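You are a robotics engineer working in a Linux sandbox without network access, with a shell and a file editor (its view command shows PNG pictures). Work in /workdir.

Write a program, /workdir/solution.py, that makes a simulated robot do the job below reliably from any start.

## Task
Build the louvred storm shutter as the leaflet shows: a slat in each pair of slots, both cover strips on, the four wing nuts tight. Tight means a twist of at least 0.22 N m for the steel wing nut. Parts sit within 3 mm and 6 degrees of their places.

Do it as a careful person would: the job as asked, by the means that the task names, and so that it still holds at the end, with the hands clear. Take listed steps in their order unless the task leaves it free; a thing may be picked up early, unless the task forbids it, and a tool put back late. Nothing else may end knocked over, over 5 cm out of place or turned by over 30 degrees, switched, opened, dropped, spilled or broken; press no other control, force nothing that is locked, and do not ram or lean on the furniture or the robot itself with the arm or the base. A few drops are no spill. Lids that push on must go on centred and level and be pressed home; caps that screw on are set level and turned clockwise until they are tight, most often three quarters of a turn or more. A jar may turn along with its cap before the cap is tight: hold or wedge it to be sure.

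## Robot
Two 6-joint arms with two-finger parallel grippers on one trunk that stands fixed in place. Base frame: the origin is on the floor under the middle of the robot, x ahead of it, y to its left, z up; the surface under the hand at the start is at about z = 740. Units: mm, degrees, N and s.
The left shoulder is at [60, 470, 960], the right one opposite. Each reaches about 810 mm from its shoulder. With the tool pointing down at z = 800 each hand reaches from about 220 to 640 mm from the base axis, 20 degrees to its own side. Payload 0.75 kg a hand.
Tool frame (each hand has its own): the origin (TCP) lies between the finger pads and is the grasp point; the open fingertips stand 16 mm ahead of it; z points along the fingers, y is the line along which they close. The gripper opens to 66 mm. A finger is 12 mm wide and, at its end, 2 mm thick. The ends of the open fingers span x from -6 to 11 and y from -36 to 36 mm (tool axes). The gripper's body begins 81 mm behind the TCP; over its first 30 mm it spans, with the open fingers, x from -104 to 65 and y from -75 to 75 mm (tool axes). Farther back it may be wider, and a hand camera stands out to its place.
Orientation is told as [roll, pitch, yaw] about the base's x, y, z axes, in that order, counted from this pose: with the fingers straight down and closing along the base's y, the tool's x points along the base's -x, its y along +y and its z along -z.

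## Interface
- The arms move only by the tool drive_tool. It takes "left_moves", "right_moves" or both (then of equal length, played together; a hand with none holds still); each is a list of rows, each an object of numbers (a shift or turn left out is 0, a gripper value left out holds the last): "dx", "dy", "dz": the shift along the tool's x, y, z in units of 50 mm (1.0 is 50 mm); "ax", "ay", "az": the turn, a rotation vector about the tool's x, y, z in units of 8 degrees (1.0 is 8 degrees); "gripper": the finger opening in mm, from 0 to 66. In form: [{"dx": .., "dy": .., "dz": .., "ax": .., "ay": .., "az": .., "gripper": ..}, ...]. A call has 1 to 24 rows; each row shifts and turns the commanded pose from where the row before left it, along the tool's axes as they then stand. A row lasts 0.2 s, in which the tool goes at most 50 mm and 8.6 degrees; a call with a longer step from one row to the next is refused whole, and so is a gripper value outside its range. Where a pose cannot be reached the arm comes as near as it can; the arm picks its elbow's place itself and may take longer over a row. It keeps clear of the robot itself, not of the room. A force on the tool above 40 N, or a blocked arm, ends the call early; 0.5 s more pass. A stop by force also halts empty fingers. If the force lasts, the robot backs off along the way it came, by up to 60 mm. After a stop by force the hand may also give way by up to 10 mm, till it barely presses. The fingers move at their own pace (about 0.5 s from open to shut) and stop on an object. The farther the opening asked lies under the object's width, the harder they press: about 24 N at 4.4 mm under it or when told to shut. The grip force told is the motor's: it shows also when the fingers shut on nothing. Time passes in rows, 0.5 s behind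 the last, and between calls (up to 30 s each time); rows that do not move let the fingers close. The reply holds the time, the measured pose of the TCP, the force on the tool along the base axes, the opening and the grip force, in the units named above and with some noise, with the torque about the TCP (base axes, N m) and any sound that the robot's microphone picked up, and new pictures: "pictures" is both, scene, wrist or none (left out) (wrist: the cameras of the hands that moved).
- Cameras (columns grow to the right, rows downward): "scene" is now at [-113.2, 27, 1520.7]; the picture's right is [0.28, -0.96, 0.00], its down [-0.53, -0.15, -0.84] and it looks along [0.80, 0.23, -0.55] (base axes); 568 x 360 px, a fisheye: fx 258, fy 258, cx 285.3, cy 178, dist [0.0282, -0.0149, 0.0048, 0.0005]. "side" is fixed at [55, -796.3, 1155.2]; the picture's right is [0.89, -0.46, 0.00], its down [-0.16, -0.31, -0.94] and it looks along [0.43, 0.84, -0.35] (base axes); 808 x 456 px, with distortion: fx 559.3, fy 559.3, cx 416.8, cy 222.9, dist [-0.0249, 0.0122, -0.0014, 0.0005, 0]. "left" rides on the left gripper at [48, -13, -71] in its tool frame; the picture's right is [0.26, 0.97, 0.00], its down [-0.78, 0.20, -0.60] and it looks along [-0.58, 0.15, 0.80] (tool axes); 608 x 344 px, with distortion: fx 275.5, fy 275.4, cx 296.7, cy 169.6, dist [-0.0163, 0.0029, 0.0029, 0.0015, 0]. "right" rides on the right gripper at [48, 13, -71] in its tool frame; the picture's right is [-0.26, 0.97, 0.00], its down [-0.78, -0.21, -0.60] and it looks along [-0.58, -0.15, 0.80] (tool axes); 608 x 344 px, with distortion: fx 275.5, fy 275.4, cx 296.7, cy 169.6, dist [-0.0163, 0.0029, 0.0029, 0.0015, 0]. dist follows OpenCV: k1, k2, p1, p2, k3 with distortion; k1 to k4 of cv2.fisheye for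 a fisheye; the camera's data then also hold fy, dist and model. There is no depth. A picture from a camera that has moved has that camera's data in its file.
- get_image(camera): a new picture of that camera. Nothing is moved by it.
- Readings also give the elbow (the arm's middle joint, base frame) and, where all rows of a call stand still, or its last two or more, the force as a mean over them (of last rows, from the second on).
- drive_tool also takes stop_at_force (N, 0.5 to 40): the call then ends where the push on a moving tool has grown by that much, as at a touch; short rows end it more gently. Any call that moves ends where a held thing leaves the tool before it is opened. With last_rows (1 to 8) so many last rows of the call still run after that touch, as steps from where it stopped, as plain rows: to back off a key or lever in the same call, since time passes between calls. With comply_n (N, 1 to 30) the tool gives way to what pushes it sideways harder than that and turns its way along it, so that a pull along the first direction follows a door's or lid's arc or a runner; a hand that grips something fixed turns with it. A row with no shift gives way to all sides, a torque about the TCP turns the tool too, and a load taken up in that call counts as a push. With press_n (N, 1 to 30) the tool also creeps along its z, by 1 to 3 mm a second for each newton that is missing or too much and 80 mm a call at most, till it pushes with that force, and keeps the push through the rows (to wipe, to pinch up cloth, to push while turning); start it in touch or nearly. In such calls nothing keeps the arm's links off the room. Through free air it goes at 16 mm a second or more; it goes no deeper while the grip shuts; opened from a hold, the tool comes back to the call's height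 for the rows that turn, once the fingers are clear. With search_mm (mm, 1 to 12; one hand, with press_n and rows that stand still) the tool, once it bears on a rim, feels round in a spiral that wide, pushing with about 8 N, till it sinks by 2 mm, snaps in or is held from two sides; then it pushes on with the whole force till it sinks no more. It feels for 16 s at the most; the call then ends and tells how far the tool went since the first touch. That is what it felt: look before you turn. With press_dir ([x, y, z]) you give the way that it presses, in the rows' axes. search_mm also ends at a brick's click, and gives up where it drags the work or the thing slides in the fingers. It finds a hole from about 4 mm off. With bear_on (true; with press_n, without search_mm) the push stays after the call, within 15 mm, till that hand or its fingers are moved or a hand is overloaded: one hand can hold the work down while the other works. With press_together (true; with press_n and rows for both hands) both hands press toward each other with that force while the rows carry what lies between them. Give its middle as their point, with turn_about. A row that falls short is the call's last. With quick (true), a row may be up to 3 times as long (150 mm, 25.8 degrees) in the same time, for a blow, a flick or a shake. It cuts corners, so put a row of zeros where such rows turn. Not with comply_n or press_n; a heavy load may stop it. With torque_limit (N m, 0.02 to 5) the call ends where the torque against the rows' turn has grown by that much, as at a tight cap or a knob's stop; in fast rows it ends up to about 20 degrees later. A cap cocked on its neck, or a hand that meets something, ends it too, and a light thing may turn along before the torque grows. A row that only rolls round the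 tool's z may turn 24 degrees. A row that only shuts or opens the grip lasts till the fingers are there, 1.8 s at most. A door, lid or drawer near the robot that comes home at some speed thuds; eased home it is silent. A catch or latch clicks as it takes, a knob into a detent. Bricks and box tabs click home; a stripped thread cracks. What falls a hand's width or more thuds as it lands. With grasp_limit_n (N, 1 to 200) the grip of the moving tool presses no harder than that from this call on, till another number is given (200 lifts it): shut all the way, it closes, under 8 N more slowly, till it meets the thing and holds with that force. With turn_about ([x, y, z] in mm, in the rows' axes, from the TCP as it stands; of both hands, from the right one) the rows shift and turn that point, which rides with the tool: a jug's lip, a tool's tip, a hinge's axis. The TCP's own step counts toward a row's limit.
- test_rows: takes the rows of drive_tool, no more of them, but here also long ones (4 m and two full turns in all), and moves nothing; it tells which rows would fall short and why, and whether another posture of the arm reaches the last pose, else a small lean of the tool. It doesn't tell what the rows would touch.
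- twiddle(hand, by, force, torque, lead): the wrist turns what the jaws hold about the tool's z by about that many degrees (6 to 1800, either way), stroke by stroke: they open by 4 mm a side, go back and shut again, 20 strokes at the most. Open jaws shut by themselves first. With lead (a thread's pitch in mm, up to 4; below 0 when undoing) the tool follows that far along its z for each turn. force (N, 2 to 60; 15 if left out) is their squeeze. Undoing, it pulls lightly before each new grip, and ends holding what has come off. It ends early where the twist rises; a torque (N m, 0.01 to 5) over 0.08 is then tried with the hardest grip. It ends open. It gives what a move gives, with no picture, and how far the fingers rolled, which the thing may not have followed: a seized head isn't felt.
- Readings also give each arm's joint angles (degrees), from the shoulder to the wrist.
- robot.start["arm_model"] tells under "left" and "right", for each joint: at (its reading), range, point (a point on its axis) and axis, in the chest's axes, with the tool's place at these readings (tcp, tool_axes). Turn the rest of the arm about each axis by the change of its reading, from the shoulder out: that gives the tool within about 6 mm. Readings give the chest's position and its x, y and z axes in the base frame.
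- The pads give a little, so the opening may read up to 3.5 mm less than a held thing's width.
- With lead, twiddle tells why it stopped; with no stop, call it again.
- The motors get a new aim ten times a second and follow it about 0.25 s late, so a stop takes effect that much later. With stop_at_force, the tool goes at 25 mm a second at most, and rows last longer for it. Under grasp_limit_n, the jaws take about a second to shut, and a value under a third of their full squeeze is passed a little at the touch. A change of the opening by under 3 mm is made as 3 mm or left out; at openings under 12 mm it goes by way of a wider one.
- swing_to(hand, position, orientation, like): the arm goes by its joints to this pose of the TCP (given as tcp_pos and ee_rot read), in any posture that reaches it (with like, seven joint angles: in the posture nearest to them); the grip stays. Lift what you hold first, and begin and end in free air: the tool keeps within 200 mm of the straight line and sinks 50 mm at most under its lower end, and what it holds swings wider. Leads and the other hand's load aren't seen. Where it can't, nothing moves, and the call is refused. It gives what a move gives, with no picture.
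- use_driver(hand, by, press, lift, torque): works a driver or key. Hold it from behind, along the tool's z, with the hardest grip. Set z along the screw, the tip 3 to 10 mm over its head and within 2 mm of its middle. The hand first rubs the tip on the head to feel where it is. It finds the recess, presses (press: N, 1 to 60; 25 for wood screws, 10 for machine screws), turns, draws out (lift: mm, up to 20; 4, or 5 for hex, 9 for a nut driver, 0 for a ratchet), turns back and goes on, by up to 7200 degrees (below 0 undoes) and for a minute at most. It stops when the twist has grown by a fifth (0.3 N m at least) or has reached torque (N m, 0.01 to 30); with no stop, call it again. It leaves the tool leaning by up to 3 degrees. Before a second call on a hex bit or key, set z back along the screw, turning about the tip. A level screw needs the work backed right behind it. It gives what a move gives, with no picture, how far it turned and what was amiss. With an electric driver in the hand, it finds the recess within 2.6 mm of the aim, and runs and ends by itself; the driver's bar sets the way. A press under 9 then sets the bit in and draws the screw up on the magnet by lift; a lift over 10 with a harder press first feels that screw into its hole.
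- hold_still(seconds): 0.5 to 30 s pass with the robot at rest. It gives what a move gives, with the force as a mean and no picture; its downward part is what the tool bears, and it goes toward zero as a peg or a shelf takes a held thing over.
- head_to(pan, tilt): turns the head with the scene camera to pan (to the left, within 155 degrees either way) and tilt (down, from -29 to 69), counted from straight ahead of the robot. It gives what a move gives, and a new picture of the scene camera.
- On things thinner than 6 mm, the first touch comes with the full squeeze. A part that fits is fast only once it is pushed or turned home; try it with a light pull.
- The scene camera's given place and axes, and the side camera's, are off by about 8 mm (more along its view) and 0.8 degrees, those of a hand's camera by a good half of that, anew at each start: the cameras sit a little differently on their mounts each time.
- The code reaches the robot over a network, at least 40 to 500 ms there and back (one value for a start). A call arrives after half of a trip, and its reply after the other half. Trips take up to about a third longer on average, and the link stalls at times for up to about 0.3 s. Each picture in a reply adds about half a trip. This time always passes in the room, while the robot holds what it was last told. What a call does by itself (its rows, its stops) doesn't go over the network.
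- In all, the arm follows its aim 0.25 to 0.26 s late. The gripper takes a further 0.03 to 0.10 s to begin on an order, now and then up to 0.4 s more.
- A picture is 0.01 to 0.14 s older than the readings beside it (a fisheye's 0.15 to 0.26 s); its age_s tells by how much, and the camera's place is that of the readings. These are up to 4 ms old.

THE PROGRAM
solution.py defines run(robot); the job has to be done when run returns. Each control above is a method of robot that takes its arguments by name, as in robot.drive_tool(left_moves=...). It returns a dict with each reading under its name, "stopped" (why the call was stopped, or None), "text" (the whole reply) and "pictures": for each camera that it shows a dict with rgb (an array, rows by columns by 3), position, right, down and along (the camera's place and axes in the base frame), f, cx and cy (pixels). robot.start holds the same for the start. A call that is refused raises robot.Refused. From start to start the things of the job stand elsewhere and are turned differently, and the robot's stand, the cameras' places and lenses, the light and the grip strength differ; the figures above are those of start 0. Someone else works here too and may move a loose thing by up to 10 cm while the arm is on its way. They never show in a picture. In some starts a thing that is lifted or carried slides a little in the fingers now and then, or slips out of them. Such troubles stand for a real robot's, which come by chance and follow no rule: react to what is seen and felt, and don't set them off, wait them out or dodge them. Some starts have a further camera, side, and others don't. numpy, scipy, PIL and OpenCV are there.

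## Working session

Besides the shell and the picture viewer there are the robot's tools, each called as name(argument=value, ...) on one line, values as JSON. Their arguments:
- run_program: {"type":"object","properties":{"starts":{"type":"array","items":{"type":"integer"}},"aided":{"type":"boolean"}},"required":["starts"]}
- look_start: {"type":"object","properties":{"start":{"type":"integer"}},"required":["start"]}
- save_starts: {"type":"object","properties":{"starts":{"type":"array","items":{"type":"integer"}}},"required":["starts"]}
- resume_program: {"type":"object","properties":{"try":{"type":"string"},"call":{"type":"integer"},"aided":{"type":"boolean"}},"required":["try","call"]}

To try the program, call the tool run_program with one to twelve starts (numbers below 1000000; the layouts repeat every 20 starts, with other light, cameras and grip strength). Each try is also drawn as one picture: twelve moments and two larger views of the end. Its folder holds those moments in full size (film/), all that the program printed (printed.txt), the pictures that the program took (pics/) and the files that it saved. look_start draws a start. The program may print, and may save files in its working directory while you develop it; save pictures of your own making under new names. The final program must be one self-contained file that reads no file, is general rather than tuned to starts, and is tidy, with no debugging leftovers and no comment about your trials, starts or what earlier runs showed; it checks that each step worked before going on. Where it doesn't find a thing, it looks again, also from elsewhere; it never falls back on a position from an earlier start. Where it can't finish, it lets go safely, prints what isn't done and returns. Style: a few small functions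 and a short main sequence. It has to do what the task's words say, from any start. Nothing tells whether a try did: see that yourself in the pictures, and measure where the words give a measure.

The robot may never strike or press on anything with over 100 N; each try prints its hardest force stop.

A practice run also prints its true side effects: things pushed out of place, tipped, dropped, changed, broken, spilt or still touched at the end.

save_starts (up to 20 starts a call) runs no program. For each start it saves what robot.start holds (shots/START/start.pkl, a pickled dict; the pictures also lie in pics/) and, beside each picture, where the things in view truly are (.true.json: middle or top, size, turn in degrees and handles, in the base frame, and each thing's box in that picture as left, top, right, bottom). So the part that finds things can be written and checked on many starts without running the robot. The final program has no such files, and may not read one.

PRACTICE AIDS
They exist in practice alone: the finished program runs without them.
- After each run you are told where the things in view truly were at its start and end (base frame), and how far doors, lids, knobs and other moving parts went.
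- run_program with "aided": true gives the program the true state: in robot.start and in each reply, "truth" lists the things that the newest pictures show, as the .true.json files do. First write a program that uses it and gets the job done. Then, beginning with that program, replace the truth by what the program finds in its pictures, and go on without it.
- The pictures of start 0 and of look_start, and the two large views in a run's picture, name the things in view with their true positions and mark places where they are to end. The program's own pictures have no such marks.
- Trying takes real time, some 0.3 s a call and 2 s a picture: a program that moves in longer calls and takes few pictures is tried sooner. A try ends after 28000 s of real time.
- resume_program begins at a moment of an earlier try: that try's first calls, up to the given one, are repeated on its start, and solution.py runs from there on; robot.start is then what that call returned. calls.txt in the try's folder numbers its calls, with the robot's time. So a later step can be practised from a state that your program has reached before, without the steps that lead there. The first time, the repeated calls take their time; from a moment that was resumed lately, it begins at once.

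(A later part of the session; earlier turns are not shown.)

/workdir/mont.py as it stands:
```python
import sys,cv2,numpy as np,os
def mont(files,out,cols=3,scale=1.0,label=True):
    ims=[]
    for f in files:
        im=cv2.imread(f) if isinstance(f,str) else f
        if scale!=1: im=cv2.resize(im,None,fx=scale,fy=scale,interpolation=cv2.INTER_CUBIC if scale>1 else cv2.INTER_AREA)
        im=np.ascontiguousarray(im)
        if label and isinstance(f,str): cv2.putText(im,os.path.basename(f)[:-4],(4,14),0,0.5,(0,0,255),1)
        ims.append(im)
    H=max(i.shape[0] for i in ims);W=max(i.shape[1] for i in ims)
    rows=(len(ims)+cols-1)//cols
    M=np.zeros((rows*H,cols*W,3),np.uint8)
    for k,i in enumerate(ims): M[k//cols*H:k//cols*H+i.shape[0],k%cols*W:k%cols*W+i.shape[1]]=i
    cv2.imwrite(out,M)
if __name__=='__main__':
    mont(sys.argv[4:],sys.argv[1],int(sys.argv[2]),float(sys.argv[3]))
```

run_program(starts=[0,2,4,18])

```text
start 0: the program crashed; ended at 677 s after 428 calls; force stops 0; side effects: sh slat5 is still touched; picture: runs/013_start0/film.png
truly, at the start (base frame, mm): white louvre slat middle [446.0, 522.0, 772.0], turned -60.0 degrees; white louvre slat middle [460.0, 499.0, 772.0], turned -60.0 degrees; white louvre slat middle [473.0, 475.0, 772.0], turned -60.0 degrees; white louvre slat middle [487.0, 452.0, 772.0], turned -60.0 degrees; white louvre slat middle [500.0, 428.0, 772.0], turned -60.0 degrees; white louvre slat middle [513.0, 405.0, 772.0], turned -60.0 degrees; white louvre slat middle [527.0, 381.0, 772.0], turned -60.0 degrees; white louvre slat middle [540.0, 358.0, 772.0], turned -60.0 degrees; yellow cover strip middle [480.0, -153.0, 746.0], turned -4.0 degrees; yellow cover strip middle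 [485.0, -220.0, 746.0], turned 0.0 degrees; steel wing nut middle [555.0, -291.0, 750.0], turned -10.0 degrees; steel wing nut middle [505.0, -411.0, 750.0], turned 129.0 degrees; steel wing nut middle [320.0, -339.0, 750.0], turned 15.0 degrees; steel wing nut middle [314.0, -274.0, 750.0], turned 142.0 degrees; teal shutter frame middle [490.0, 100.0, 772.0], turned -90.0 degrees; wooden slat holder middle [493.0, 440.0, 751.0], turned -60.0 degrees
truly, at the end (base frame, mm): white louvre slat middle [490.0, 201.0, 789.0], turned 90.0 degrees; white louvre slat middle [491.0, 190.0, 763.0], turned 90.0 degrees; white louvre slat middle [473.0, 476.0, 772.0], turned -60.0 degrees; white louvre slat middle [486.0, 452.0, 772.0], turned -60.0 degrees; white louvre slat middle [490.0, 154.0, 763.0], turned -90.0 degrees; white louvre slat middle [490.0, 70.0, 807.0], turned -90.0 degrees; white louvre slat middle [526.0, 382.0, 772.0], turned -60.0 degrees; white louvre slat middle [539.0, 358.0, 772.0], turned -60.0 degrees; yellow cover strip middle [480.0, -153.0, 746.0], turned -4.0 degrees; yellow cover strip middle [485.0, -220.0, 746.0], turned 0.0 degrees; steel wing nut middle [555.0, -291.0, 750.0], turned -10.0 degrees; steel wing nut middle [505.0, -411.0, 750.0], turned 129.0 degrees; steel wing nut middle [320.0, -339.0, 750.0], turned 15.0 degrees; steel wing nut middle [314.0, -274.0, 750.0], turned 142.0 degrees; teal shutter frame middle [491.0, 101.0, 772.0], turned -90.0 degrees; leaflet middle [784.0, 18.0, 873.0], turned -91.0 degrees
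Traceback (most recent call last):
  File "solution.py", line 10, in run
    fit_slat(b,slot); dev.save(f'slat{i}',b)
    ~~~~~~~~^^^^^^^^
  File "/workdir/src/h_steps.py", line 49, in fit_slat
    raise Failed("the slat does not enter its slots")
core.Failed: the slat does not enter its slots

start 2: the program crashed; ended at 316 s after 235 calls; force stops 0; side effects: sh slat4 is still touched; picture: runs/013_start2/film.png
truly, at the start (base frame, mm): white louvre slat middle [509.0, 407.0, 772.0], turned -101.0 degrees; white louvre slat middle [504.0, 380.0, 772.0], turned -101.0 degrees; white louvre slat middle [498.0, 354.0, 772.0], turned -101.0 degrees; white louvre slat middle [493.0, 327.0, 772.0], turned -101.0 degrees; white louvre slat middle [488.0, 301.0, 772.0], turned -101.0 degrees; white louvre slat middle [482.0, 274.0, 772.0], turned -101.0 degrees; white louvre slat middle [477.0, 248.0, 772.0], turned -101.0 degrees; white louvre slat middle [471.0, 222.0, 772.0], turned -101.0 degrees; yellow cover strip middle [535.0, -300.0, 746.0], turned 0.0 degrees; yellow cover strip middle [514.0, -362.0, 746.0], turned 2.0 degrees; steel wing nut middle [621.0, -447.0, 750.0], turned 29.0 degrees; steel wing nut middle [483.0, -260.0, 750.0], turned -178.0 degrees; steel wing nut middle [508.0, -580.0, 750.0], turned 113.0 degrees; steel wing nut middle [553.0, -462.0, 750.0], turned -67.0 degrees; wooden slat holder middle [490.0, 314.0, 751.0], turned -101.0 degrees; teal shutter frame middle [540.0, -50.0, 772.0], turned -90.0 degrees
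truly, at the end (base frame, mm): white louvre slat middle [509.0, 407.0, 772.0], turned -101.0 degrees; white louvre slat middle [504.0, 380.0, 772.0], turned -101.0 degrees; white louvre slat middle [498.0, 354.0, 772.0], turned -101.0 degrees; white louvre slat middle [493.0, 327.0, 772.0], turned -101.0 degrees; white louvre slat middle [540.0, 25.0, 811.0], turned -90.0 degrees; white louvre slat middle [482.0, 274.0, 772.0], turned -101.0 degrees; white louvre slat middle [477.0, 248.0, 772.0], turned -101.0 degrees; white louvre slat middle [471.0, 222.0, 772.0], turned -101.0 degrees; yellow cover strip middle [535.0, -300.0, 746.0], turned 0.0 degrees; yellow cover strip middle [514.0, -362.0, 746.0], turned 2.0 degrees; steel wing nut middle [621.0, -447.0, 750.0], turned 29.0 degrees; steel wing nut middle [483.0, -260.0, 750.0], turned -178.0 degrees; steel wing nut middle [508.0, -580.0, 750.0], turned 113.0 degrees; steel wing nut middle [553.0, -462.0, 750.0], turned -67.0 degrees; teal shutter frame middle [540.0, -50.0, 772.0], turned -90.0 degrees; wooden slat holder middle [490.0, 314.0, 751.0], turned -101.0 degrees
Traceback (most recent call last):
  File "solution.py", line 10, in run
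    fit_slat(b,slot); dev.save(f'slat{i}',b)
    ~~~~~~~~^^^^^^^^
  File "/workdir/src/h_steps.py", line 49, in fit_slat
    raise Failed("the slat does not enter its slots")
core.Failed: the slat does not enter its slots

start 4: the program crashed; ended at 615 s after 441 calls; force stops 0; side effects: sh slat4 is still touched; picture: runs/013_start4/film.png
truly, at the start (base frame, mm): white louvre slat middle [364.0, 506.0, 772.0], turned -80.0 degrees; white louvre slat middle [368.0, 479.0, 772.0], turned -80.0 degrees; white louvre slat middle [373.0, 452.0, 772.0], turned -80.0 degrees; white louvre slat middle [378.0, 426.0, 772.0], turned -80.0 degrees; white louvre slat middle [383.0, 399.0, 772.0], turned -80.0 degrees; white louvre slat middle [388.0, 373.0, 772.0], turned -80.0 degrees; white louvre slat middle [393.0, 346.0, 772.0], turned -80.0 degrees; white louvre slat middle [397.0, 320.0, 772.0], turned -80.0 degrees; yellow cover strip middle [393.0, -199.0, 746.0], turned -5.0 degrees; yellow cover strip middle [474.0, -282.0, 746.0], turned 3.0 degrees; steel wing nut middle [509.0, -443.0, 750.0], turned -49.0 degrees; steel wing nut middle [475.0, -368.0, 750.0], turned 113.0 degrees; steel wing nut middle [227.0, -375.0, 750.0], turned -100.0 degrees; steel wing nut middle [223.0, -282.0, 750.0], turned -170.0 degrees; teal shutter frame middle [390.0, 50.0, 772.0], turned -90.0 degrees; wooden slat holder middle [381.0, 413.0, 751.0], turned -80.0 degrees
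truly, at the end (base frame, mm): white louvre slat middle [364.0, 506.0, 772.0], turned -80.0 degrees; white louvre slat middle [368.0, 479.0, 772.0], turned -80.0 degrees; white louvre slat middle [373.0, 452.0, 772.0], turned -80.0 degrees; white louvre slat middle [378.0, 426.0, 772.0], turned -80.0 degrees; white louvre slat middle [391.0, 20.0, 810.0], turned -91.0 degrees; white louvre slat middle [392.0, 82.0, 790.0], turned -92.0 degrees; white louvre slat middle [392.0, 123.0, 781.0], turned -90.0 degrees; white louvre slat middle [401.0, 164.0, 768.0], turned 180.0 degrees; yellow cover strip middle [393.0, -199.0, 746.0], turned -5.0 degrees; yellow cover strip middle [474.0, -282.0, 746.0], turned 3.0 degrees; steel wing nut middle [509.0, -443.0, 750.0], turned -49.0 degrees; steel wing nut middle [475.0, -368.0, 750.0], turned 113.0 degrees; steel wing nut middle [227.0, -375.0, 750.0], turned -100.0 degrees; steel wing nut middle [223.0, -282.0, 750.0], turned -170.0 degrees; teal shutter frame middle [391.0, 51.0, 772.0], turned -90.0 degrees; leaflet middle [694.0, 100.0, 873.0], turned -84.0 degrees
Traceback (most recent call last):
  File "solution.py", line 10, in run
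    fit_slat(b,slot); dev.save(f'slat{i}',b)
    ~~~~~~~~^^^^^^^^
  File "/workdir/src/h_steps.py", line 49, in fit_slat
    raise Failed("the slat does not enter its slots")
core.Failed: the slat does not enter its slots

start 18: the program crashed; ended at 1213 s after 827 calls; force stops 0; side effects: sh slat0 is still touched; picture: runs/013_start18/film.png
truly, at the start (base frame, mm): white louvre slat middle [329.0, 371.0, 772.0], turned -95.0 degrees; white louvre slat middle [327.0, 344.0, 772.0], turned -95.0 degrees; white louvre slat middle [325.0, 317.0, 772.0], turned -95.0 degrees; white louvre slat middle [322.0, 290.0, 772.0], turned -95.0 degrees; white louvre slat middle [320.0, 263.0, 772.0], turned -95.0 degrees; white louvre slat middle [318.0, 237.0, 772.0], turned -95.0 degrees; white louvre slat middle [316.0, 210.0, 772.0], turned -95.0 degrees; white louvre slat middle [313.0, 183.0, 772.0], turned -95.0 degrees; yellow cover strip middle [366.0, -285.0, 746.0], turned 0.0 degrees; yellow cover strip middle [409.0, -518.0, 746.0], turned 0.0 degrees; steel wing nut middle [381.0, -342.0, 750.0], turned 112.0 degrees; steel wing nut middle [648.0, -335.0, 750.0], turned 103.0 degrees; steel wing nut middle [296.0, -445.0, 750.0], turned 162.0 degrees; steel wing nut middle [637.0, -254.0, 750.0], turned -164.0 degrees; teal shutter frame middle [390.0, -50.0, 772.0], turned -90.0 degrees; wooden slat holder middle [321.0, 277.0, 751.0], turned -95.0 degrees
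truly, at the end (base frame, mm): white louvre slat middle [388.0, -226.0, 812.0], turned -93.0 degrees; white louvre slat middle [389.0, -150.0, 774.0], turned -90.0 degrees; white louvre slat middle [390.0, -114.0, 773.0], turned -90.0 degrees; white louvre slat middle [388.0, -78.0, 771.0], turned -90.0 degrees; white louvre slat middle [390.0, -42.0, 770.0], turned -90.0 degrees; white louvre slat middle [390.0, -6.0, 768.0], turned -90.0 degrees; white louvre slat middle [390.0, 30.0, 767.0], turned -90.0 degrees; white louvre slat middle [390.0, 66.0, 766.0], turned -90.0 degrees; yellow cover strip middle [366.0, -285.0, 746.0], turned 0.0 degrees; yellow cover strip middle [409.0, -518.0, 746.0], turned 0.0 degrees; steel wing nut middle [381.0, -342.0, 750.0], turned 112.0 degrees; steel wing nut middle [648.0, -335.0, 750.0], turned 103.0 degrees; steel wing nut middle [296.0, -445.0, 750.0], turned 162.0 degrees; steel wing nut middle [637.0, -254.0, 750.0], turned -164.0 degrees; teal shutter frame middle [389.0, -59.0, 779.0], turned -90.0 degrees; leaflet middle [684.0, 32.0, 873.0], turned -76.0 degrees
Traceback (most recent call last):
  File "solution.py", line 10, in run
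    fit_slat(b,slot); dev.save(f'slat{i}',b)
    ~~~~~~~~^^^^^^^^
  File "/workdir/src/h_steps.py", line 49, in fit_slat
    raise Failed("the slat does not enter its slots")
core.Failed: the slat does not enter its slots
```

```bash
cd /workdir; grep -v -e checkpoint -e calib runs/013_start2/log.txt | cut -c1-200 | tail -22; echo; grep -v -e checkpoint -e calib runs/013_start4/log.txt | cut -c1-200 | sed -n 5,40p
```

```text
[3] leaflet [236.33  70.89  -5.27] 1.68
[53] [ 0.66  0.1  -0.1  -2.05  0.33  3.47] [-7.78 10.97 -0.61 -0.13 -0.06  0.29] [-0.49  4.57  2.93 -0.36  0.37  0.39]
[106] [ 0.42  0.02  0.   -0.97 -1.53 -1.7 ] [-9.12 10.06 -0.1  -0.09 -0.04  0.19] [-1.52 -3.73  5.82 -0.18 -0.34 -0.27]
[169] found [8, 2, 4]
[174] last look slat [ 0.03  0.25  0.    0.   -0.    0.4 ] 62 0.69 grip [0. 0. 7. 0. 0. 0.] 0.33
[179] down [-0.57 -1.4  -2.44  0.35  0.28  0.17] [0.4 0.7 0.9]
[183] grip slat left [ 0.02 -0.13 -0.1   0.03 -0.    0.25] 5.8 32.9 [ 1.  -0.1  3.1]
[184] meet [-184.05    4.76  257.25  -93.93   -2.84  -27.02] [ -40.85   36.89   89.21 -105.07   71.91   55.11] [ 33.58  15.   118.7  128.33  55.82 107.58] [-60.   0.   7.   0.   0.   0.]
[192] hold slat left [-11.67  -0.43   0.28  -0.73   0.18  -0.05] 129 0.57
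[200] down [-1.11  3.66 -1.44 -0.24 -0.11  0.15] [-1.9 -1.8  1.2]
[206] grip slat right [-0.21  0.43  0.01  0.26 -0.09  0.05] 5.8 33.2 [ 1.6 -0.2  0.7]
[216] hold slat right [-0.68  0.28  0.14  0.61 -0.05 -0.14] 186 0.82
[216] frame [ 0.14 -0.18  0.11 -0.03  0.    0.12] 170 0.91
[227] mouth True [ 0.54 -0.06  0.85  0.05 -0.08 -0.03]
[228] feel [  4.64   4.48 -11.69   0.3   -0.52   0.25] [-4.2 -3.3  1.8]
[229] feel [  4.51   4.46 -12.3    0.49  -0.74   0.18] [ 1.6 -0.5  2.7]
[230] feel [  4.6    5.4  -12.62   0.22  -0.38   0.11] [-2.8 -1.5  0.3]
[231] feel [  3.98   3.6  -12.14   0.49  -0.95  -0.02] [3.8 2.2 2. ]
[232] feel [  4.51   6.15 -13.48   0.41  -0.18   0.31] [-4.8 -4.4  2.8]
[233] feel [  3.17   3.5  -12.38   0.48  -0.66   0.4 ] [3.5 3.1 0.8]
[234] feel [  2.27   4.52 -12.33   0.29  -0.38   0.25] [-3.3 -2.5  2.1]

[170] last look slat [-0.15  0.46  0.   -0.    0.   -0.17] 55 0.59 grip [ 0.    0.    7.87  0.   10.    0.  ] 1.16
[174] down [-0.66 -1.68 -4.51  0.38 -0.06 -0.04] [0.1 0.  1.3]
[181] grip slat left [ 0.27  0.48  0.02 -0.28  0.12  0.22] 6.0 23.9 [ 2.6 -2.1 -0.8]
[193] hold slat left [-11.05   0.    -2.33  -0.12  -0.52  -0.03] 75 0.77
[193] frame [ 0.15 -0.27  0.13  0.01  0.   -0.07] 280 0.99
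[198] mouth True [ 0.53 -0.09  0.35  0.05 -0.06 -0.11]
[199] feel [  2.03  -1.42 -13.56   0.39   0.46   0.27] [ 1.8 -5.2  0.9]
[200] feel [  0.81  -2.14 -14.68   0.3    0.32   0.43] [-2.7  1.8  1.7]
[201] in [ 2.79 -1.32  3.57  0.07  0.51  0.4 ] [-0.2 -3.5  1.6]
[211] frame [-0.16  0.12  0.03 -0.01  0.    0.01] 183 0.83
[211] seated slat [ 0.    0.   -0.18  0.   -0.02 -0.  ] 0.22 3 0.03
[214] frame [-0.14 -0.21  0.02 -0.02  0.   -0.02] 278 0.84
[214] seated slat [ 0.    0.   -0.33  0.    0.21  0.  ] 0.69 5 0.05
[214] NOT SEATED
[219] last look slat [ 0.09  1.27  0.   -0.   -0.    0.03] 54 0.59 grip [0. 0. 7. 0. 0. 0.] 0.51
[227] down [-2.12 -1.64 -3.07  0.43 -0.58 -0.5 ] [0.1 0.6 1. ]
[234] grip slat left [-0.1  -0.95 -0.84  0.25  0.01  0.3 ] 6.0 24.0 [ 1.9 -0.7 -0.1]
[235] meet [-129.75  -85.34  280.53  -53.27   71.24  -10.92] [-46.35  50.71  55.21 -82.34 102.34 -29.21] [  89.49   13.16  124.58 -117.9    70.1    97.2 ] [  0.   0.   7.   0.  -0. 180.]
[241] hold slat left [-1.43 -0.09  1.24 -0.45  0.62 -0.02] 105 0.73
[250] down [ 1.9   2.74 -1.72  0.18  0.31 -0.25] [ 0.1 -1.2  0.1]
[255] grip slat right [-0.2   0.36  0.48 -0.09 -0.05 -0.19] 6.0 24.1 [0.9 3.8 0.6]
[268] hold slat right [ 0.84  0.13 -0.1   0.6   0.16  0.17] 161 0.78
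[268] frame [-0.14 -0.19 -0.07 -0.02  0.01  0.05] 194 0.85
[275] mouth True [-0.25 -0.13 -1.08 -0.25  0.1  -0.15]
[276] feel [  1.02  -0.3  -16.95   0.46  -0.18  -0.08] [-4.4 -5.9  2.2]
[277] in [ 1.19 -1.02  1.56  0.47 -0.31  0.  ] [-4.4 -4.7  2. ]
[286] frame [ 0.4   0.88 -0.25 -0.02  0.    0.08] 158 0.77
[286] seated slat [ 0.   -0.    0.14 -0.    0.08  0.  ] 0.28 4 0.03
[290] frame [ 0.63  1.13 -0.12 -0.02 -0.01  0.03] 165 0.8
[290] seated slat [ 0.   -0.    0.39  0.   -0.02 -0.  ] 0.42 5 0.08
[290] NOT SEATED
[295] last look slat [-0.98  0.78 -0.   -0.    0.    0.15] 56 0.64 grip [0. 0. 7. 0. 0. 0.] 0.54
[301] down [-2.39 -1.49 -4.13  0.44 -0.63 -0.41] [0.9 0.4 1.4]
[308] grip slat left [-1.08 -0.04 -0.68 -0.1  -0.13 -0.92] 6.0 24.3 [ 0.8 -1.3  0.7]
[309] meet [-129.97  -84.64  281.29  -53.27   71.37  -10.98] [-46.35  50.71  55.21 -82.34 102.34 -29.21] [  89.56   13.13  124.31 -117.59   70.     96.84] [  0.   0.   7.   0.  -0. 180.]
[316] hold slat left [-1.48 -0.3   0.86 -0.22  0.15  0.04] 112 0.69
```

```bash
cd /workdir && ls runs/013_start4/sk* | head -8; ls runs/013_start2/sk*; python mont.py v/a.png 2 0.8 $(ls runs/013_start4/sk*.jpg | head -3) $(ls runs/013_start2/sk*.jpg | head -3)
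```

```text
runs/013_start4/sk0170_1.jpg
runs/013_start4/sk0193_2.jpg
runs/013_start4/sk0211_3.jpg
runs/013_start4/sk0214_4.jpg
runs/013_start4/sk0219_5.jpg
runs/013_start4/sk0241_6.jpg
runs/013_start4/sk0268_7.jpg
runs/013_start4/sk0286_8.jpg
runs/013_start2/sk0174_1.jpg
runs/013_start2/sk0192_2.jpg
runs/013_start2/sk0216_3.jpg
```

View /workdir/v/a.png

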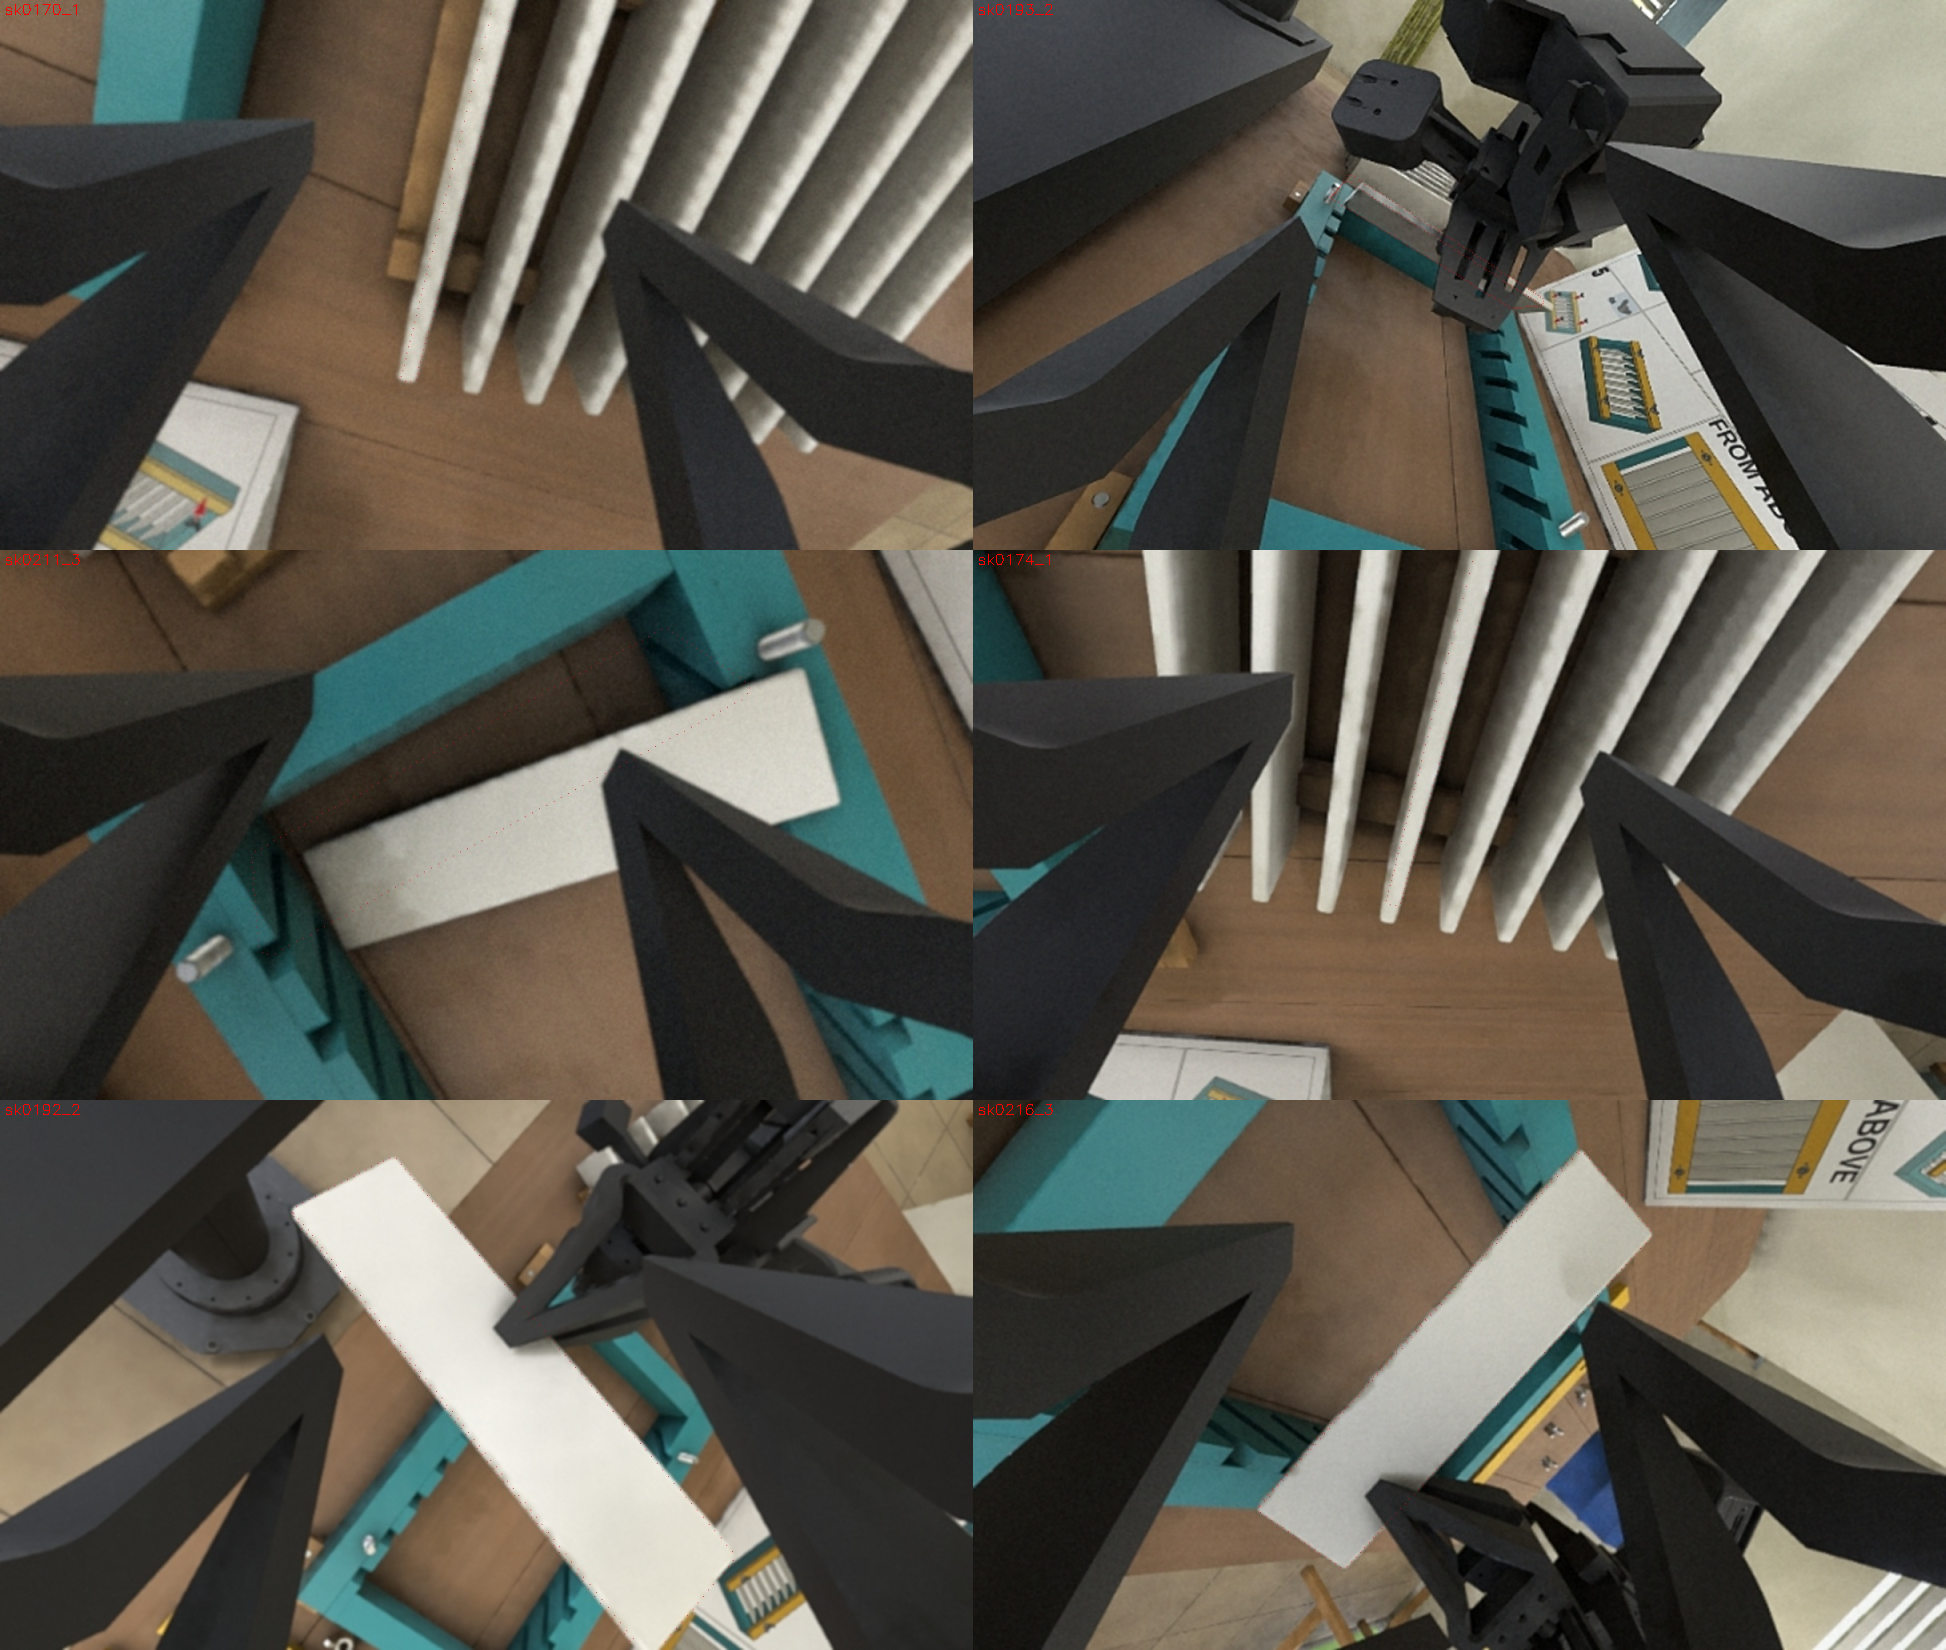

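```bash
cd /workdir && grep -e hold -e mouth -e feel -e ' in ' -e frame -e STOP -e SOUND runs/013_start18/log.txt | cut -c1-110 | awk 'NR<=22 || NR>=48' | head -60; echo; grep -e hold -e mouth -e feel -e ' in ' -e STOP -e SOUND runs/013_start0/log.txt | cut -c1-110 | head -30
```

```text
[186] hold slat left [-2.13 -0.11  4.21 -0.42 -1.03  0.11] 116 0.6
[215] hold slat right [1.68 0.39 1.99 0.28 0.19 0.11] 136 0.86
[215] frame [-0.26 -0.17  0.18 -0.03  0.   -0.06] 245 0.91
[223] mouth True [-0.33  0.27 -0.05  0.15  0.11  0.14]
[224] feel [ -1.15  -0.84 -17.45  -0.17   0.2   -0.53] [-2.2 -1.4  1.4]
[225] in [-0.78 -0.98  0.17 -0.21  0.22 -0.06] [-2.3 -2.7  1.9]
[234] frame [ 0.04 -0.4  -0.1  -0.04 -0.01  0.04] 202 0.97
[257] hold slat left [-0.08  0.    1.35 -0.41  0.14  0.06] 115 0.63
[286] hold slat right [-0.83  0.22 -0.62  0.39  0.34  0.14] 152 0.8
[286] frame [-0.3  -0.64  0.3  -0.04  0.   -0.01] 181 0.88
[301] mouth True [ 0.6  -0.04  0.01 -0.09 -0.06 -0.05]
[302] feel [ -1.21  -0.88 -16.31  -0.25   0.18   0.07] [-3.7 -3.9  2.7]
[303] in [-0.97 -0.67  0.69 -0.24  0.14 -0.09] [-1.7 -2.5  0.6]
[312] frame [ 0.2  -0.04 -0.21 -0.   -0.   -0.02] 192 0.96
[339] hold slat left [-0.8  -0.04  1.15 -0.54  0.13  0.11] 116 0.61
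[362] hold slat right [-0.62  0.21  2.32  0.28  0.53  0.12] 125 0.77
[362] frame [-0.13 -1.    0.11 -0.01  0.02  0.03] 161 0.87
[370] mouth True [ 0.42 -0.    0.23  0.12 -0.07  0.08]
[371] feel [ -0.59  -0.99 -16.53  -0.16  -0.06  -0.01] [-2.6 -0.8  1.7]
[372] in [-0.61 -0.97  2.42 -0.23  0.02 -0.02] [-1.4 -1.2  2. ]
[380] frame [-0.45  0.08 -0.02  0.01  0.01  0.02] 163 0.83
[406] hold slat left [-0.59 -0.13  1.32 -0.26  0.16  0.1 ] 106 0.68
[639] feel [ -1.93  -1.55 -13.03  -0.47   0.32   0.42] [-4.6 -3.9 12.4]
[640] feel [ -2.06  -1.83 -14.13  -0.57   0.33   0.27] [-4.6 -4.1 11.1]
[641] in [-2.1  -1.7   4.36 -0.69  0.65  0.17] [-6.5 -5.  13.8]
[651] frame [ 0.    0.19 -0.    0.   -0.   -0.03] 22 0.11
[677] hold slat left [-0.93 -0.12  4.93 -0.33  0.16  0.1 ] 102 0.53
[722] hold slat right [ 1.4  -0.07  5.72  0.31  2.59  0.01] 137 0.64
[722] frame [ 0.03  0.11 -0.02  0.   -0.    0.05] 7 0.01
[737] mouth False [ 0.09 -4.09 -1.67 -0.29 -0.07  0.83]
[738] feel [ -2.46  -6.89 -14.05  -0.81   0.5    1.45] [-4.4 -3.7 21.4]
[739] in [-0.45 -7.46 -1.39 -1.08  0.49  1.37] [ 0.2  1.7 17.2]
[748] frame [-0.29  0.4   0.03  0.   -0.    0.21] 21 0.12
[770] hold slat left [-0.63  0.04  1.15 -0.42  0.3   0.06] 105 0.55
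[804] hold slat right [ 1.58  0.41 -0.43  0.79  0.08  0.04] 190 0.86
[804] frame [-0.07 -0.23  0.03 -0.    0.    0.02] 13 0.0
[819] mouth False [-1.54 -4.34  1.01 -0.38  0.1   0.38]
[820] feel [-3.98 -7.82 -6.44 -0.94  0.28  1.99] [-8.6 -8.7 31.6]
[821] feel [-4.24 -8.14 -7.43 -0.85  0.39  1.65] [-5.7 -8.1 31.6]
[822] feel [-4.25 -8.67 -8.7  -1.06  0.85  1.77] [-3.  -6.7 32. ]
[823] feel [-4.55 -9.43 -9.82 -0.54  0.32  2.02] [-7.7 -4.6 31.3]
[824] feel [ -4.46  -9.78 -10.73  -0.85   0.97   2.22] [ 0.7 -1.1 26.6]
[825] feel [ -4.44  -9.9  -11.89  -0.54   0.08   2.51] [-8.6 -4.2 29.8]
[826] feel [ -4.4  -10.15 -12.57  -0.76   0.37   2.11] [-1.7 -1.  27.2]

[198] hold slat left [-1.38  0.09  0.6   0.7   0.36  0.21] 106 1.0
[202] mouth True [-0.04  0.29  0.95  0.35  0.12 -0.02]
[203] feel [  0.41  -0.03 -13.82   0.09   0.62  -0.18] [ 1.2 -3.4  1.6]
[204] feel [  0.52  -0.22 -14.14   0.21   0.56   0.02] [-0.4 -0.7  2.4]
[205] in [ 2.43 -0.05  8.38  0.06  0.69  0.11] [-1.  -2.7  2.5]
[244] hold slat left [-2.06  0.01 -1.66  0.79  0.79  0.2 ] 90 0.88
[252] mouth True [-0.35  0.06  0.64  0.19 -0.06  0.07]
[253] feel [ 0.48 -0.68 -8.45  0.56  0.83  0.09] [ 0.4 -3.6  1. ]
[254] feel [  1.64  -0.47 -11.83   0.11   0.76  -0.08] [-0.4 -2.3  2.7]
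[255] feel [  1.95  -0.94 -15.73   0.27   0.22   0.24] [ 0.6 -1.2 -0.9]
[256] in [ 1.28 -0.43  1.68 -0.34  0.1   0.11] [-0.6 -2.2  1.9]
[301] hold slat left [-0.68 -0.28  7.66 -0.42  0.15 -0.02] 99 0.67
[328] hold slat right [-1.46 -0.31  1.76 -0.55 -3.63 -0.18] 176 0.79
[343] mouth False [-0.8  -0.41 -0.38 -0.02  0.22 -0.32]
[344] feel [ -0.47  -0.04 -17.95   0.16   0.12  -0.41] [-1.5 -3.1  1. ]
[345] in [-0.95 -0.2   0.09  0.09  0.36 -0.49] [-1.4 -2.7  0.7]
[379] hold slat left [-0.1   0.28  1.85 -0.6   0.1  -0.04] 98 0.58
[405] hold slat right [ 1.28  0.14  1.31  0.63 -0.34 -0.04] 186 0.83
[420] mouth False [ 0.22  2.    0.26  0.35  0.02 -0.26]
[421] feel [  1.98   5.57 -13.72   0.67  -0.     0.24] [-5.7 -9.   5.3]
[422] feel [  2.16   5.28 -13.8    0.56  -0.    -0.04] [-4.2 -7.9  7.7]
[423] feel [  5.32   7.49 -13.75   0.77  -0.41   0.11] [-3.1 -5.4  5.2]
[424] feel [  5.5    6.17 -13.34   1.07  -0.91   0.3 ] [3.7 2.5 1.5]
[425] feel [  5.87   7.78 -13.94   0.69  -0.34   0.61] [-2.5 -3.4  3.3]
[426] feel [  4.25   4.8  -13.37   0.97  -1.     0.37] [3.3 2.5 2.2]
[427] feel [  3.8    6.42 -13.73   0.58  -0.36   0.46] [-2.2 -4.4  3.7]
```

```bash
cd /workdir && grep -e hold -e mouth -e feel -e ' in ' -e frame -e STOP -e SOUND runs/013_start18/log.txt | cut -c1-110 | sed -n 23,47p; ls runs/013_start18/sk* | sed -n '1,40p' | xargs -n1 basename | tr '\n' ' '
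```

```text
[432] hold slat right [ 2.04  0.11 -0.12  0.42  0.49  0.16] 159 0.75
[432] frame [-0.25  0.14  0.13 -0.    0.   -0.01] 85 0.88
[439] mouth True [-0.08 -0.34 -0.64  0.01  0.04  0.04]
[440] feel [ -0.9   -0.04 -17.35   0.21   0.25  -0.09] [-1.4 -1.1  1.2]
[441] in [-0.6  -0.19  0.13  0.14  0.16  0.04] [-1.5 -0.5  1.5]
[451] frame [-0.05  0.1   0.13  0.01  0.01  0.03] 163 0.73
[473] hold slat left [-0.52  0.03  1.35 -0.54  0.08  0.13] 114 0.68
[511] hold slat right [-13.01   0.07   2.45   0.32  -0.38   0.05] 114 0.39
[514] hold slat right [-13.16  -0.05   0.88   0.    -0.39  -0.02] 74 0.41
[517] hold slat right [ 0.32  0.04  1.05  0.34 -5.77 -0.05] 103 0.61
[517] frame [ 1.43 -0.23  0.11 -0.   -0.    0.15] 29 0.12
[532] mouth False [-0.88  0.71  1.13  0.    0.06  0.64]
[533] feel [-5.02 -2.72 -5.07 -1.    0.37 -0.08] [-13.7  -9.2  22.7]
[534] feel [-4.72 -2.92 -5.8  -1.1   0.32 -0.45] [-13.8  -8.3  20.9]
[535] feel [-4.81 -3.28 -6.54 -1.21  0.45 -0.3 ] [-11.7  -7.4  20. ]
[536] feel [ -3.94  -3.58 -12.36  -0.85   0.38  -0.16] [-9.1 -0.1 13.9]
[537] feel [ -3.41  -3.64 -13.63  -1.01   0.99  -0.31] [-3.1  5.4 10.1]
[538] feel [ -3.54  -3.66 -14.34  -0.65   0.17  -0.07] [-7.6  1.2 11.8]
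[539] in [-3.06 -3.98 10.04 -1.48  0.09 -0.34] [-12.2  -6.7  20.3]
[549] frame [-0.27  0.11  0.03  0.   -0.   -0.  ] 9 0.01
[553] frame [-0.09  0.01 -0.03  0.    0.    0.06] 17 0.04
[581] hold slat left [-4.6  -0.09  3.2  -0.47 -2.15  0.13] 125 0.7
[623] hold slat right [ 2.03  0.26 -0.6   0.64 -3.28  0.14] 165 0.72
[623] frame [ 0.02  0.09  0.   -0.   -0.    0.03] 14 0.09
[638] mouth False [-0.38 -1.07 -0.23 -0.09 -0.    0.28]
sk0168_1.jpg sk0186_2.jpg sk0215_3.jpg sk0234_4.jpg sk0238_5.jpg sk0257_6.jpg sk0286_7.jpg sk0312_8.jpg sk0317_9.jpg sk0339_10.jpg sk0362_11.jpg sk0380_12.jpg sk0385_13.jpg sk0406_14.jpg sk0432_15.jpg sk0451_16.jpg sk0456_17.jpg sk0473_18.jpg sk0511_19.jpg sk0514_20.jpg sk0517_21.jpg sk0549_22.jpg sk0553_23.jpg sk0559_24.jpg sk0581_25.jpg sk0623_26.jpg sk0651_27.jpg sk0657_28.jpg sk0677_29.jpg sk0722_30.jpg sk0748_31.jpg sk0754_32.jpg sk0770_33.jpg sk0804_34.jpg 
```

View /workdir/runs/013_start18/film.png

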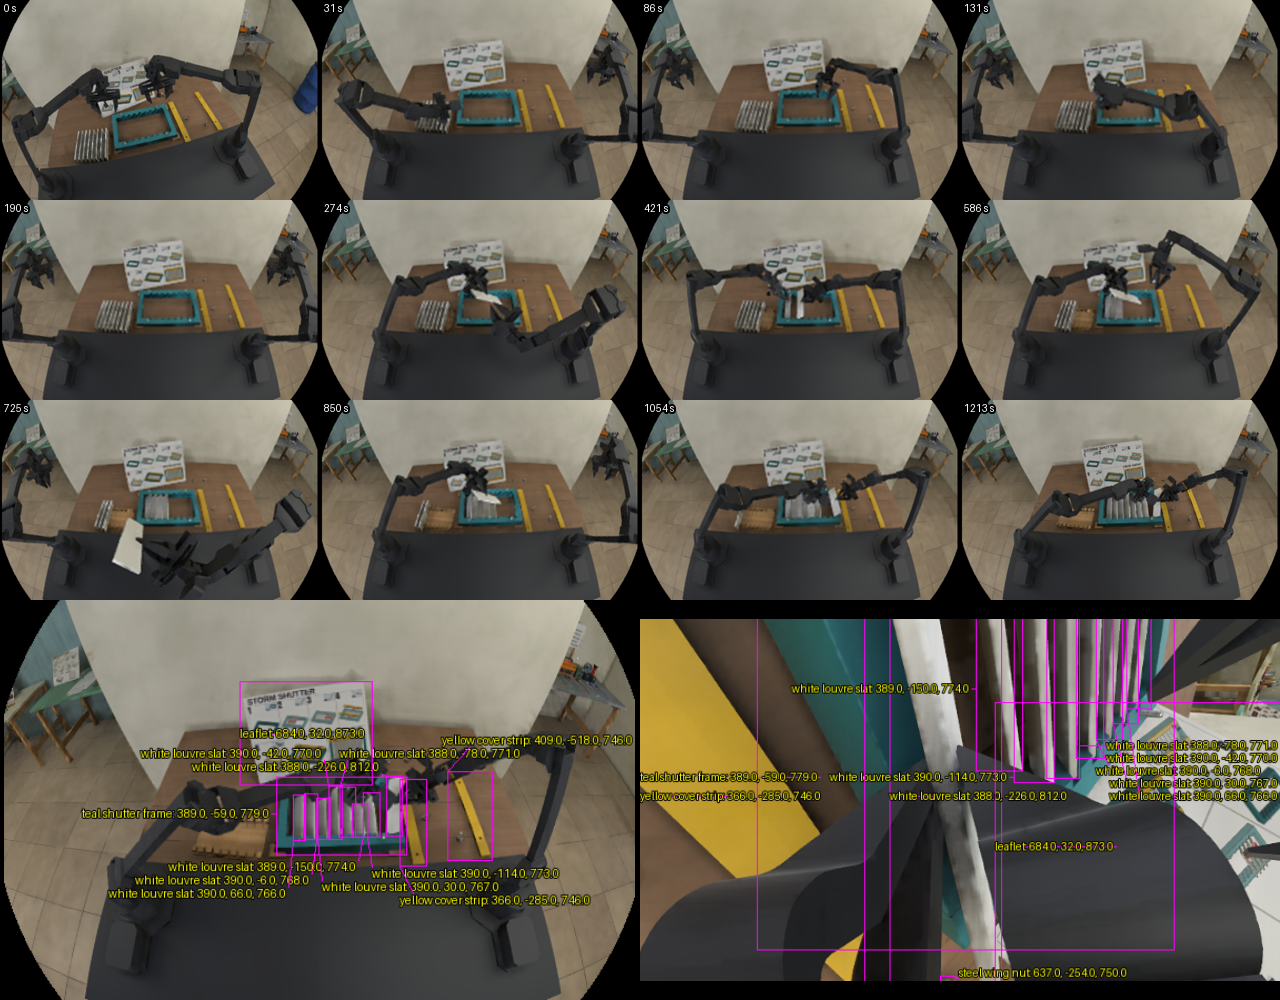

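```bash
cd /workdir && python mont.py v/a.png 3 0.55 runs/013_start18/sk04{32_15,51_16,73_18}.jpg runs/013_start18/sk05{11_19,14_20,17_21}.jpg; awk -F'[][]' '$2>=440 && $2<=517' runs/013_start18/log.txt | cut -c1-220; sed -n 495,512p runs/013_start18/calls.txt | tr '\n' ';'
```

```text
[440] feel [ -0.9   -0.04 -17.35   0.21   0.25  -0.09] [-1.4 -1.1  1.2]
[441] in [-0.6  -0.19  0.13  0.14  0.16  0.04] [-1.5 -0.5  1.5]
[451] frame [-0.05  0.1   0.13  0.01  0.01  0.03] 163 0.73
[451] seated slat [-0.   -0.    0.37  0.    0.03  0.  ] 0.43 54 1.0
[451] checkpoint slat3 451
[456] last look slat [-0.07  1.21  0.   -0.   -0.   -0.11] 59 0.65 grip [0. 0. 7. 0. 0. 0.] 0.64
[459] down [ 0.01 -0.66 -1.71 -0.05  0.56  0.24] [1.2 0.  1.1]
[461] grip slat left [-0.27 -0.35 -0.66  0.02  0.14 -0.16] 5.8 32.7 [ 0.9 -0.5  2.2]
[463] meet [-129.91   18.42  280.83  -53.27   71.11  -10.85] [-45.18  49.13  58.21 -84.88 101.55 -29.32] [  86.32   11.89  125.34 -109.55   71.46  101.95] [  0.   0.   7.   0.  -0. 180.]
[473] hold slat left [-0.52  0.03  1.35 -0.54  0.08  0.13] 114 0.68
[483] down [ 1.77  1.32 -1.83  0.02  0.38 -0.34] [ 0.3 -2.3  0.6]
[485] grip slat right [-0.    0.5   0.3  -0.05  0.12 -0.28] 5.8 32.6 [-0.7 -0.8  0.5]
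[511] hold slat right [-13.01   0.07   2.45   0.32  -0.38   0.05] 114 0.39
[514] hold slat right [-13.16  -0.05   0.88   0.    -0.39  -0.02] 74 0.41
[517] hold slat right [ 0.32  0.04  1.05  0.34 -5.77 -0.05] 103 0.61
[517] frame [ 1.43 -0.23  0.11 -0.   -0.    0.15] 29 0.12
495 737.4 s drive_tool;496 738.2 s drive_tool;497 739.2 s drive_tool;498 740.1 s drive_tool;499 741.0 s drive_tool;500 741.8 s drive_tool;501 742.7 s drive_tool;502 743.6 s drive_tool;503 744.4 s drive_tool;504 745.3 s drive_tool;505 746.1 s drive_tool;506 747.0 s drive_tool;507 747.9 s drive_tool;508 749.1 s drive_tool;509 754.2 s drive_tool;510 755.4 s hold_still;511 755.5 s get_image;512 759.9 s drive_tool;
```

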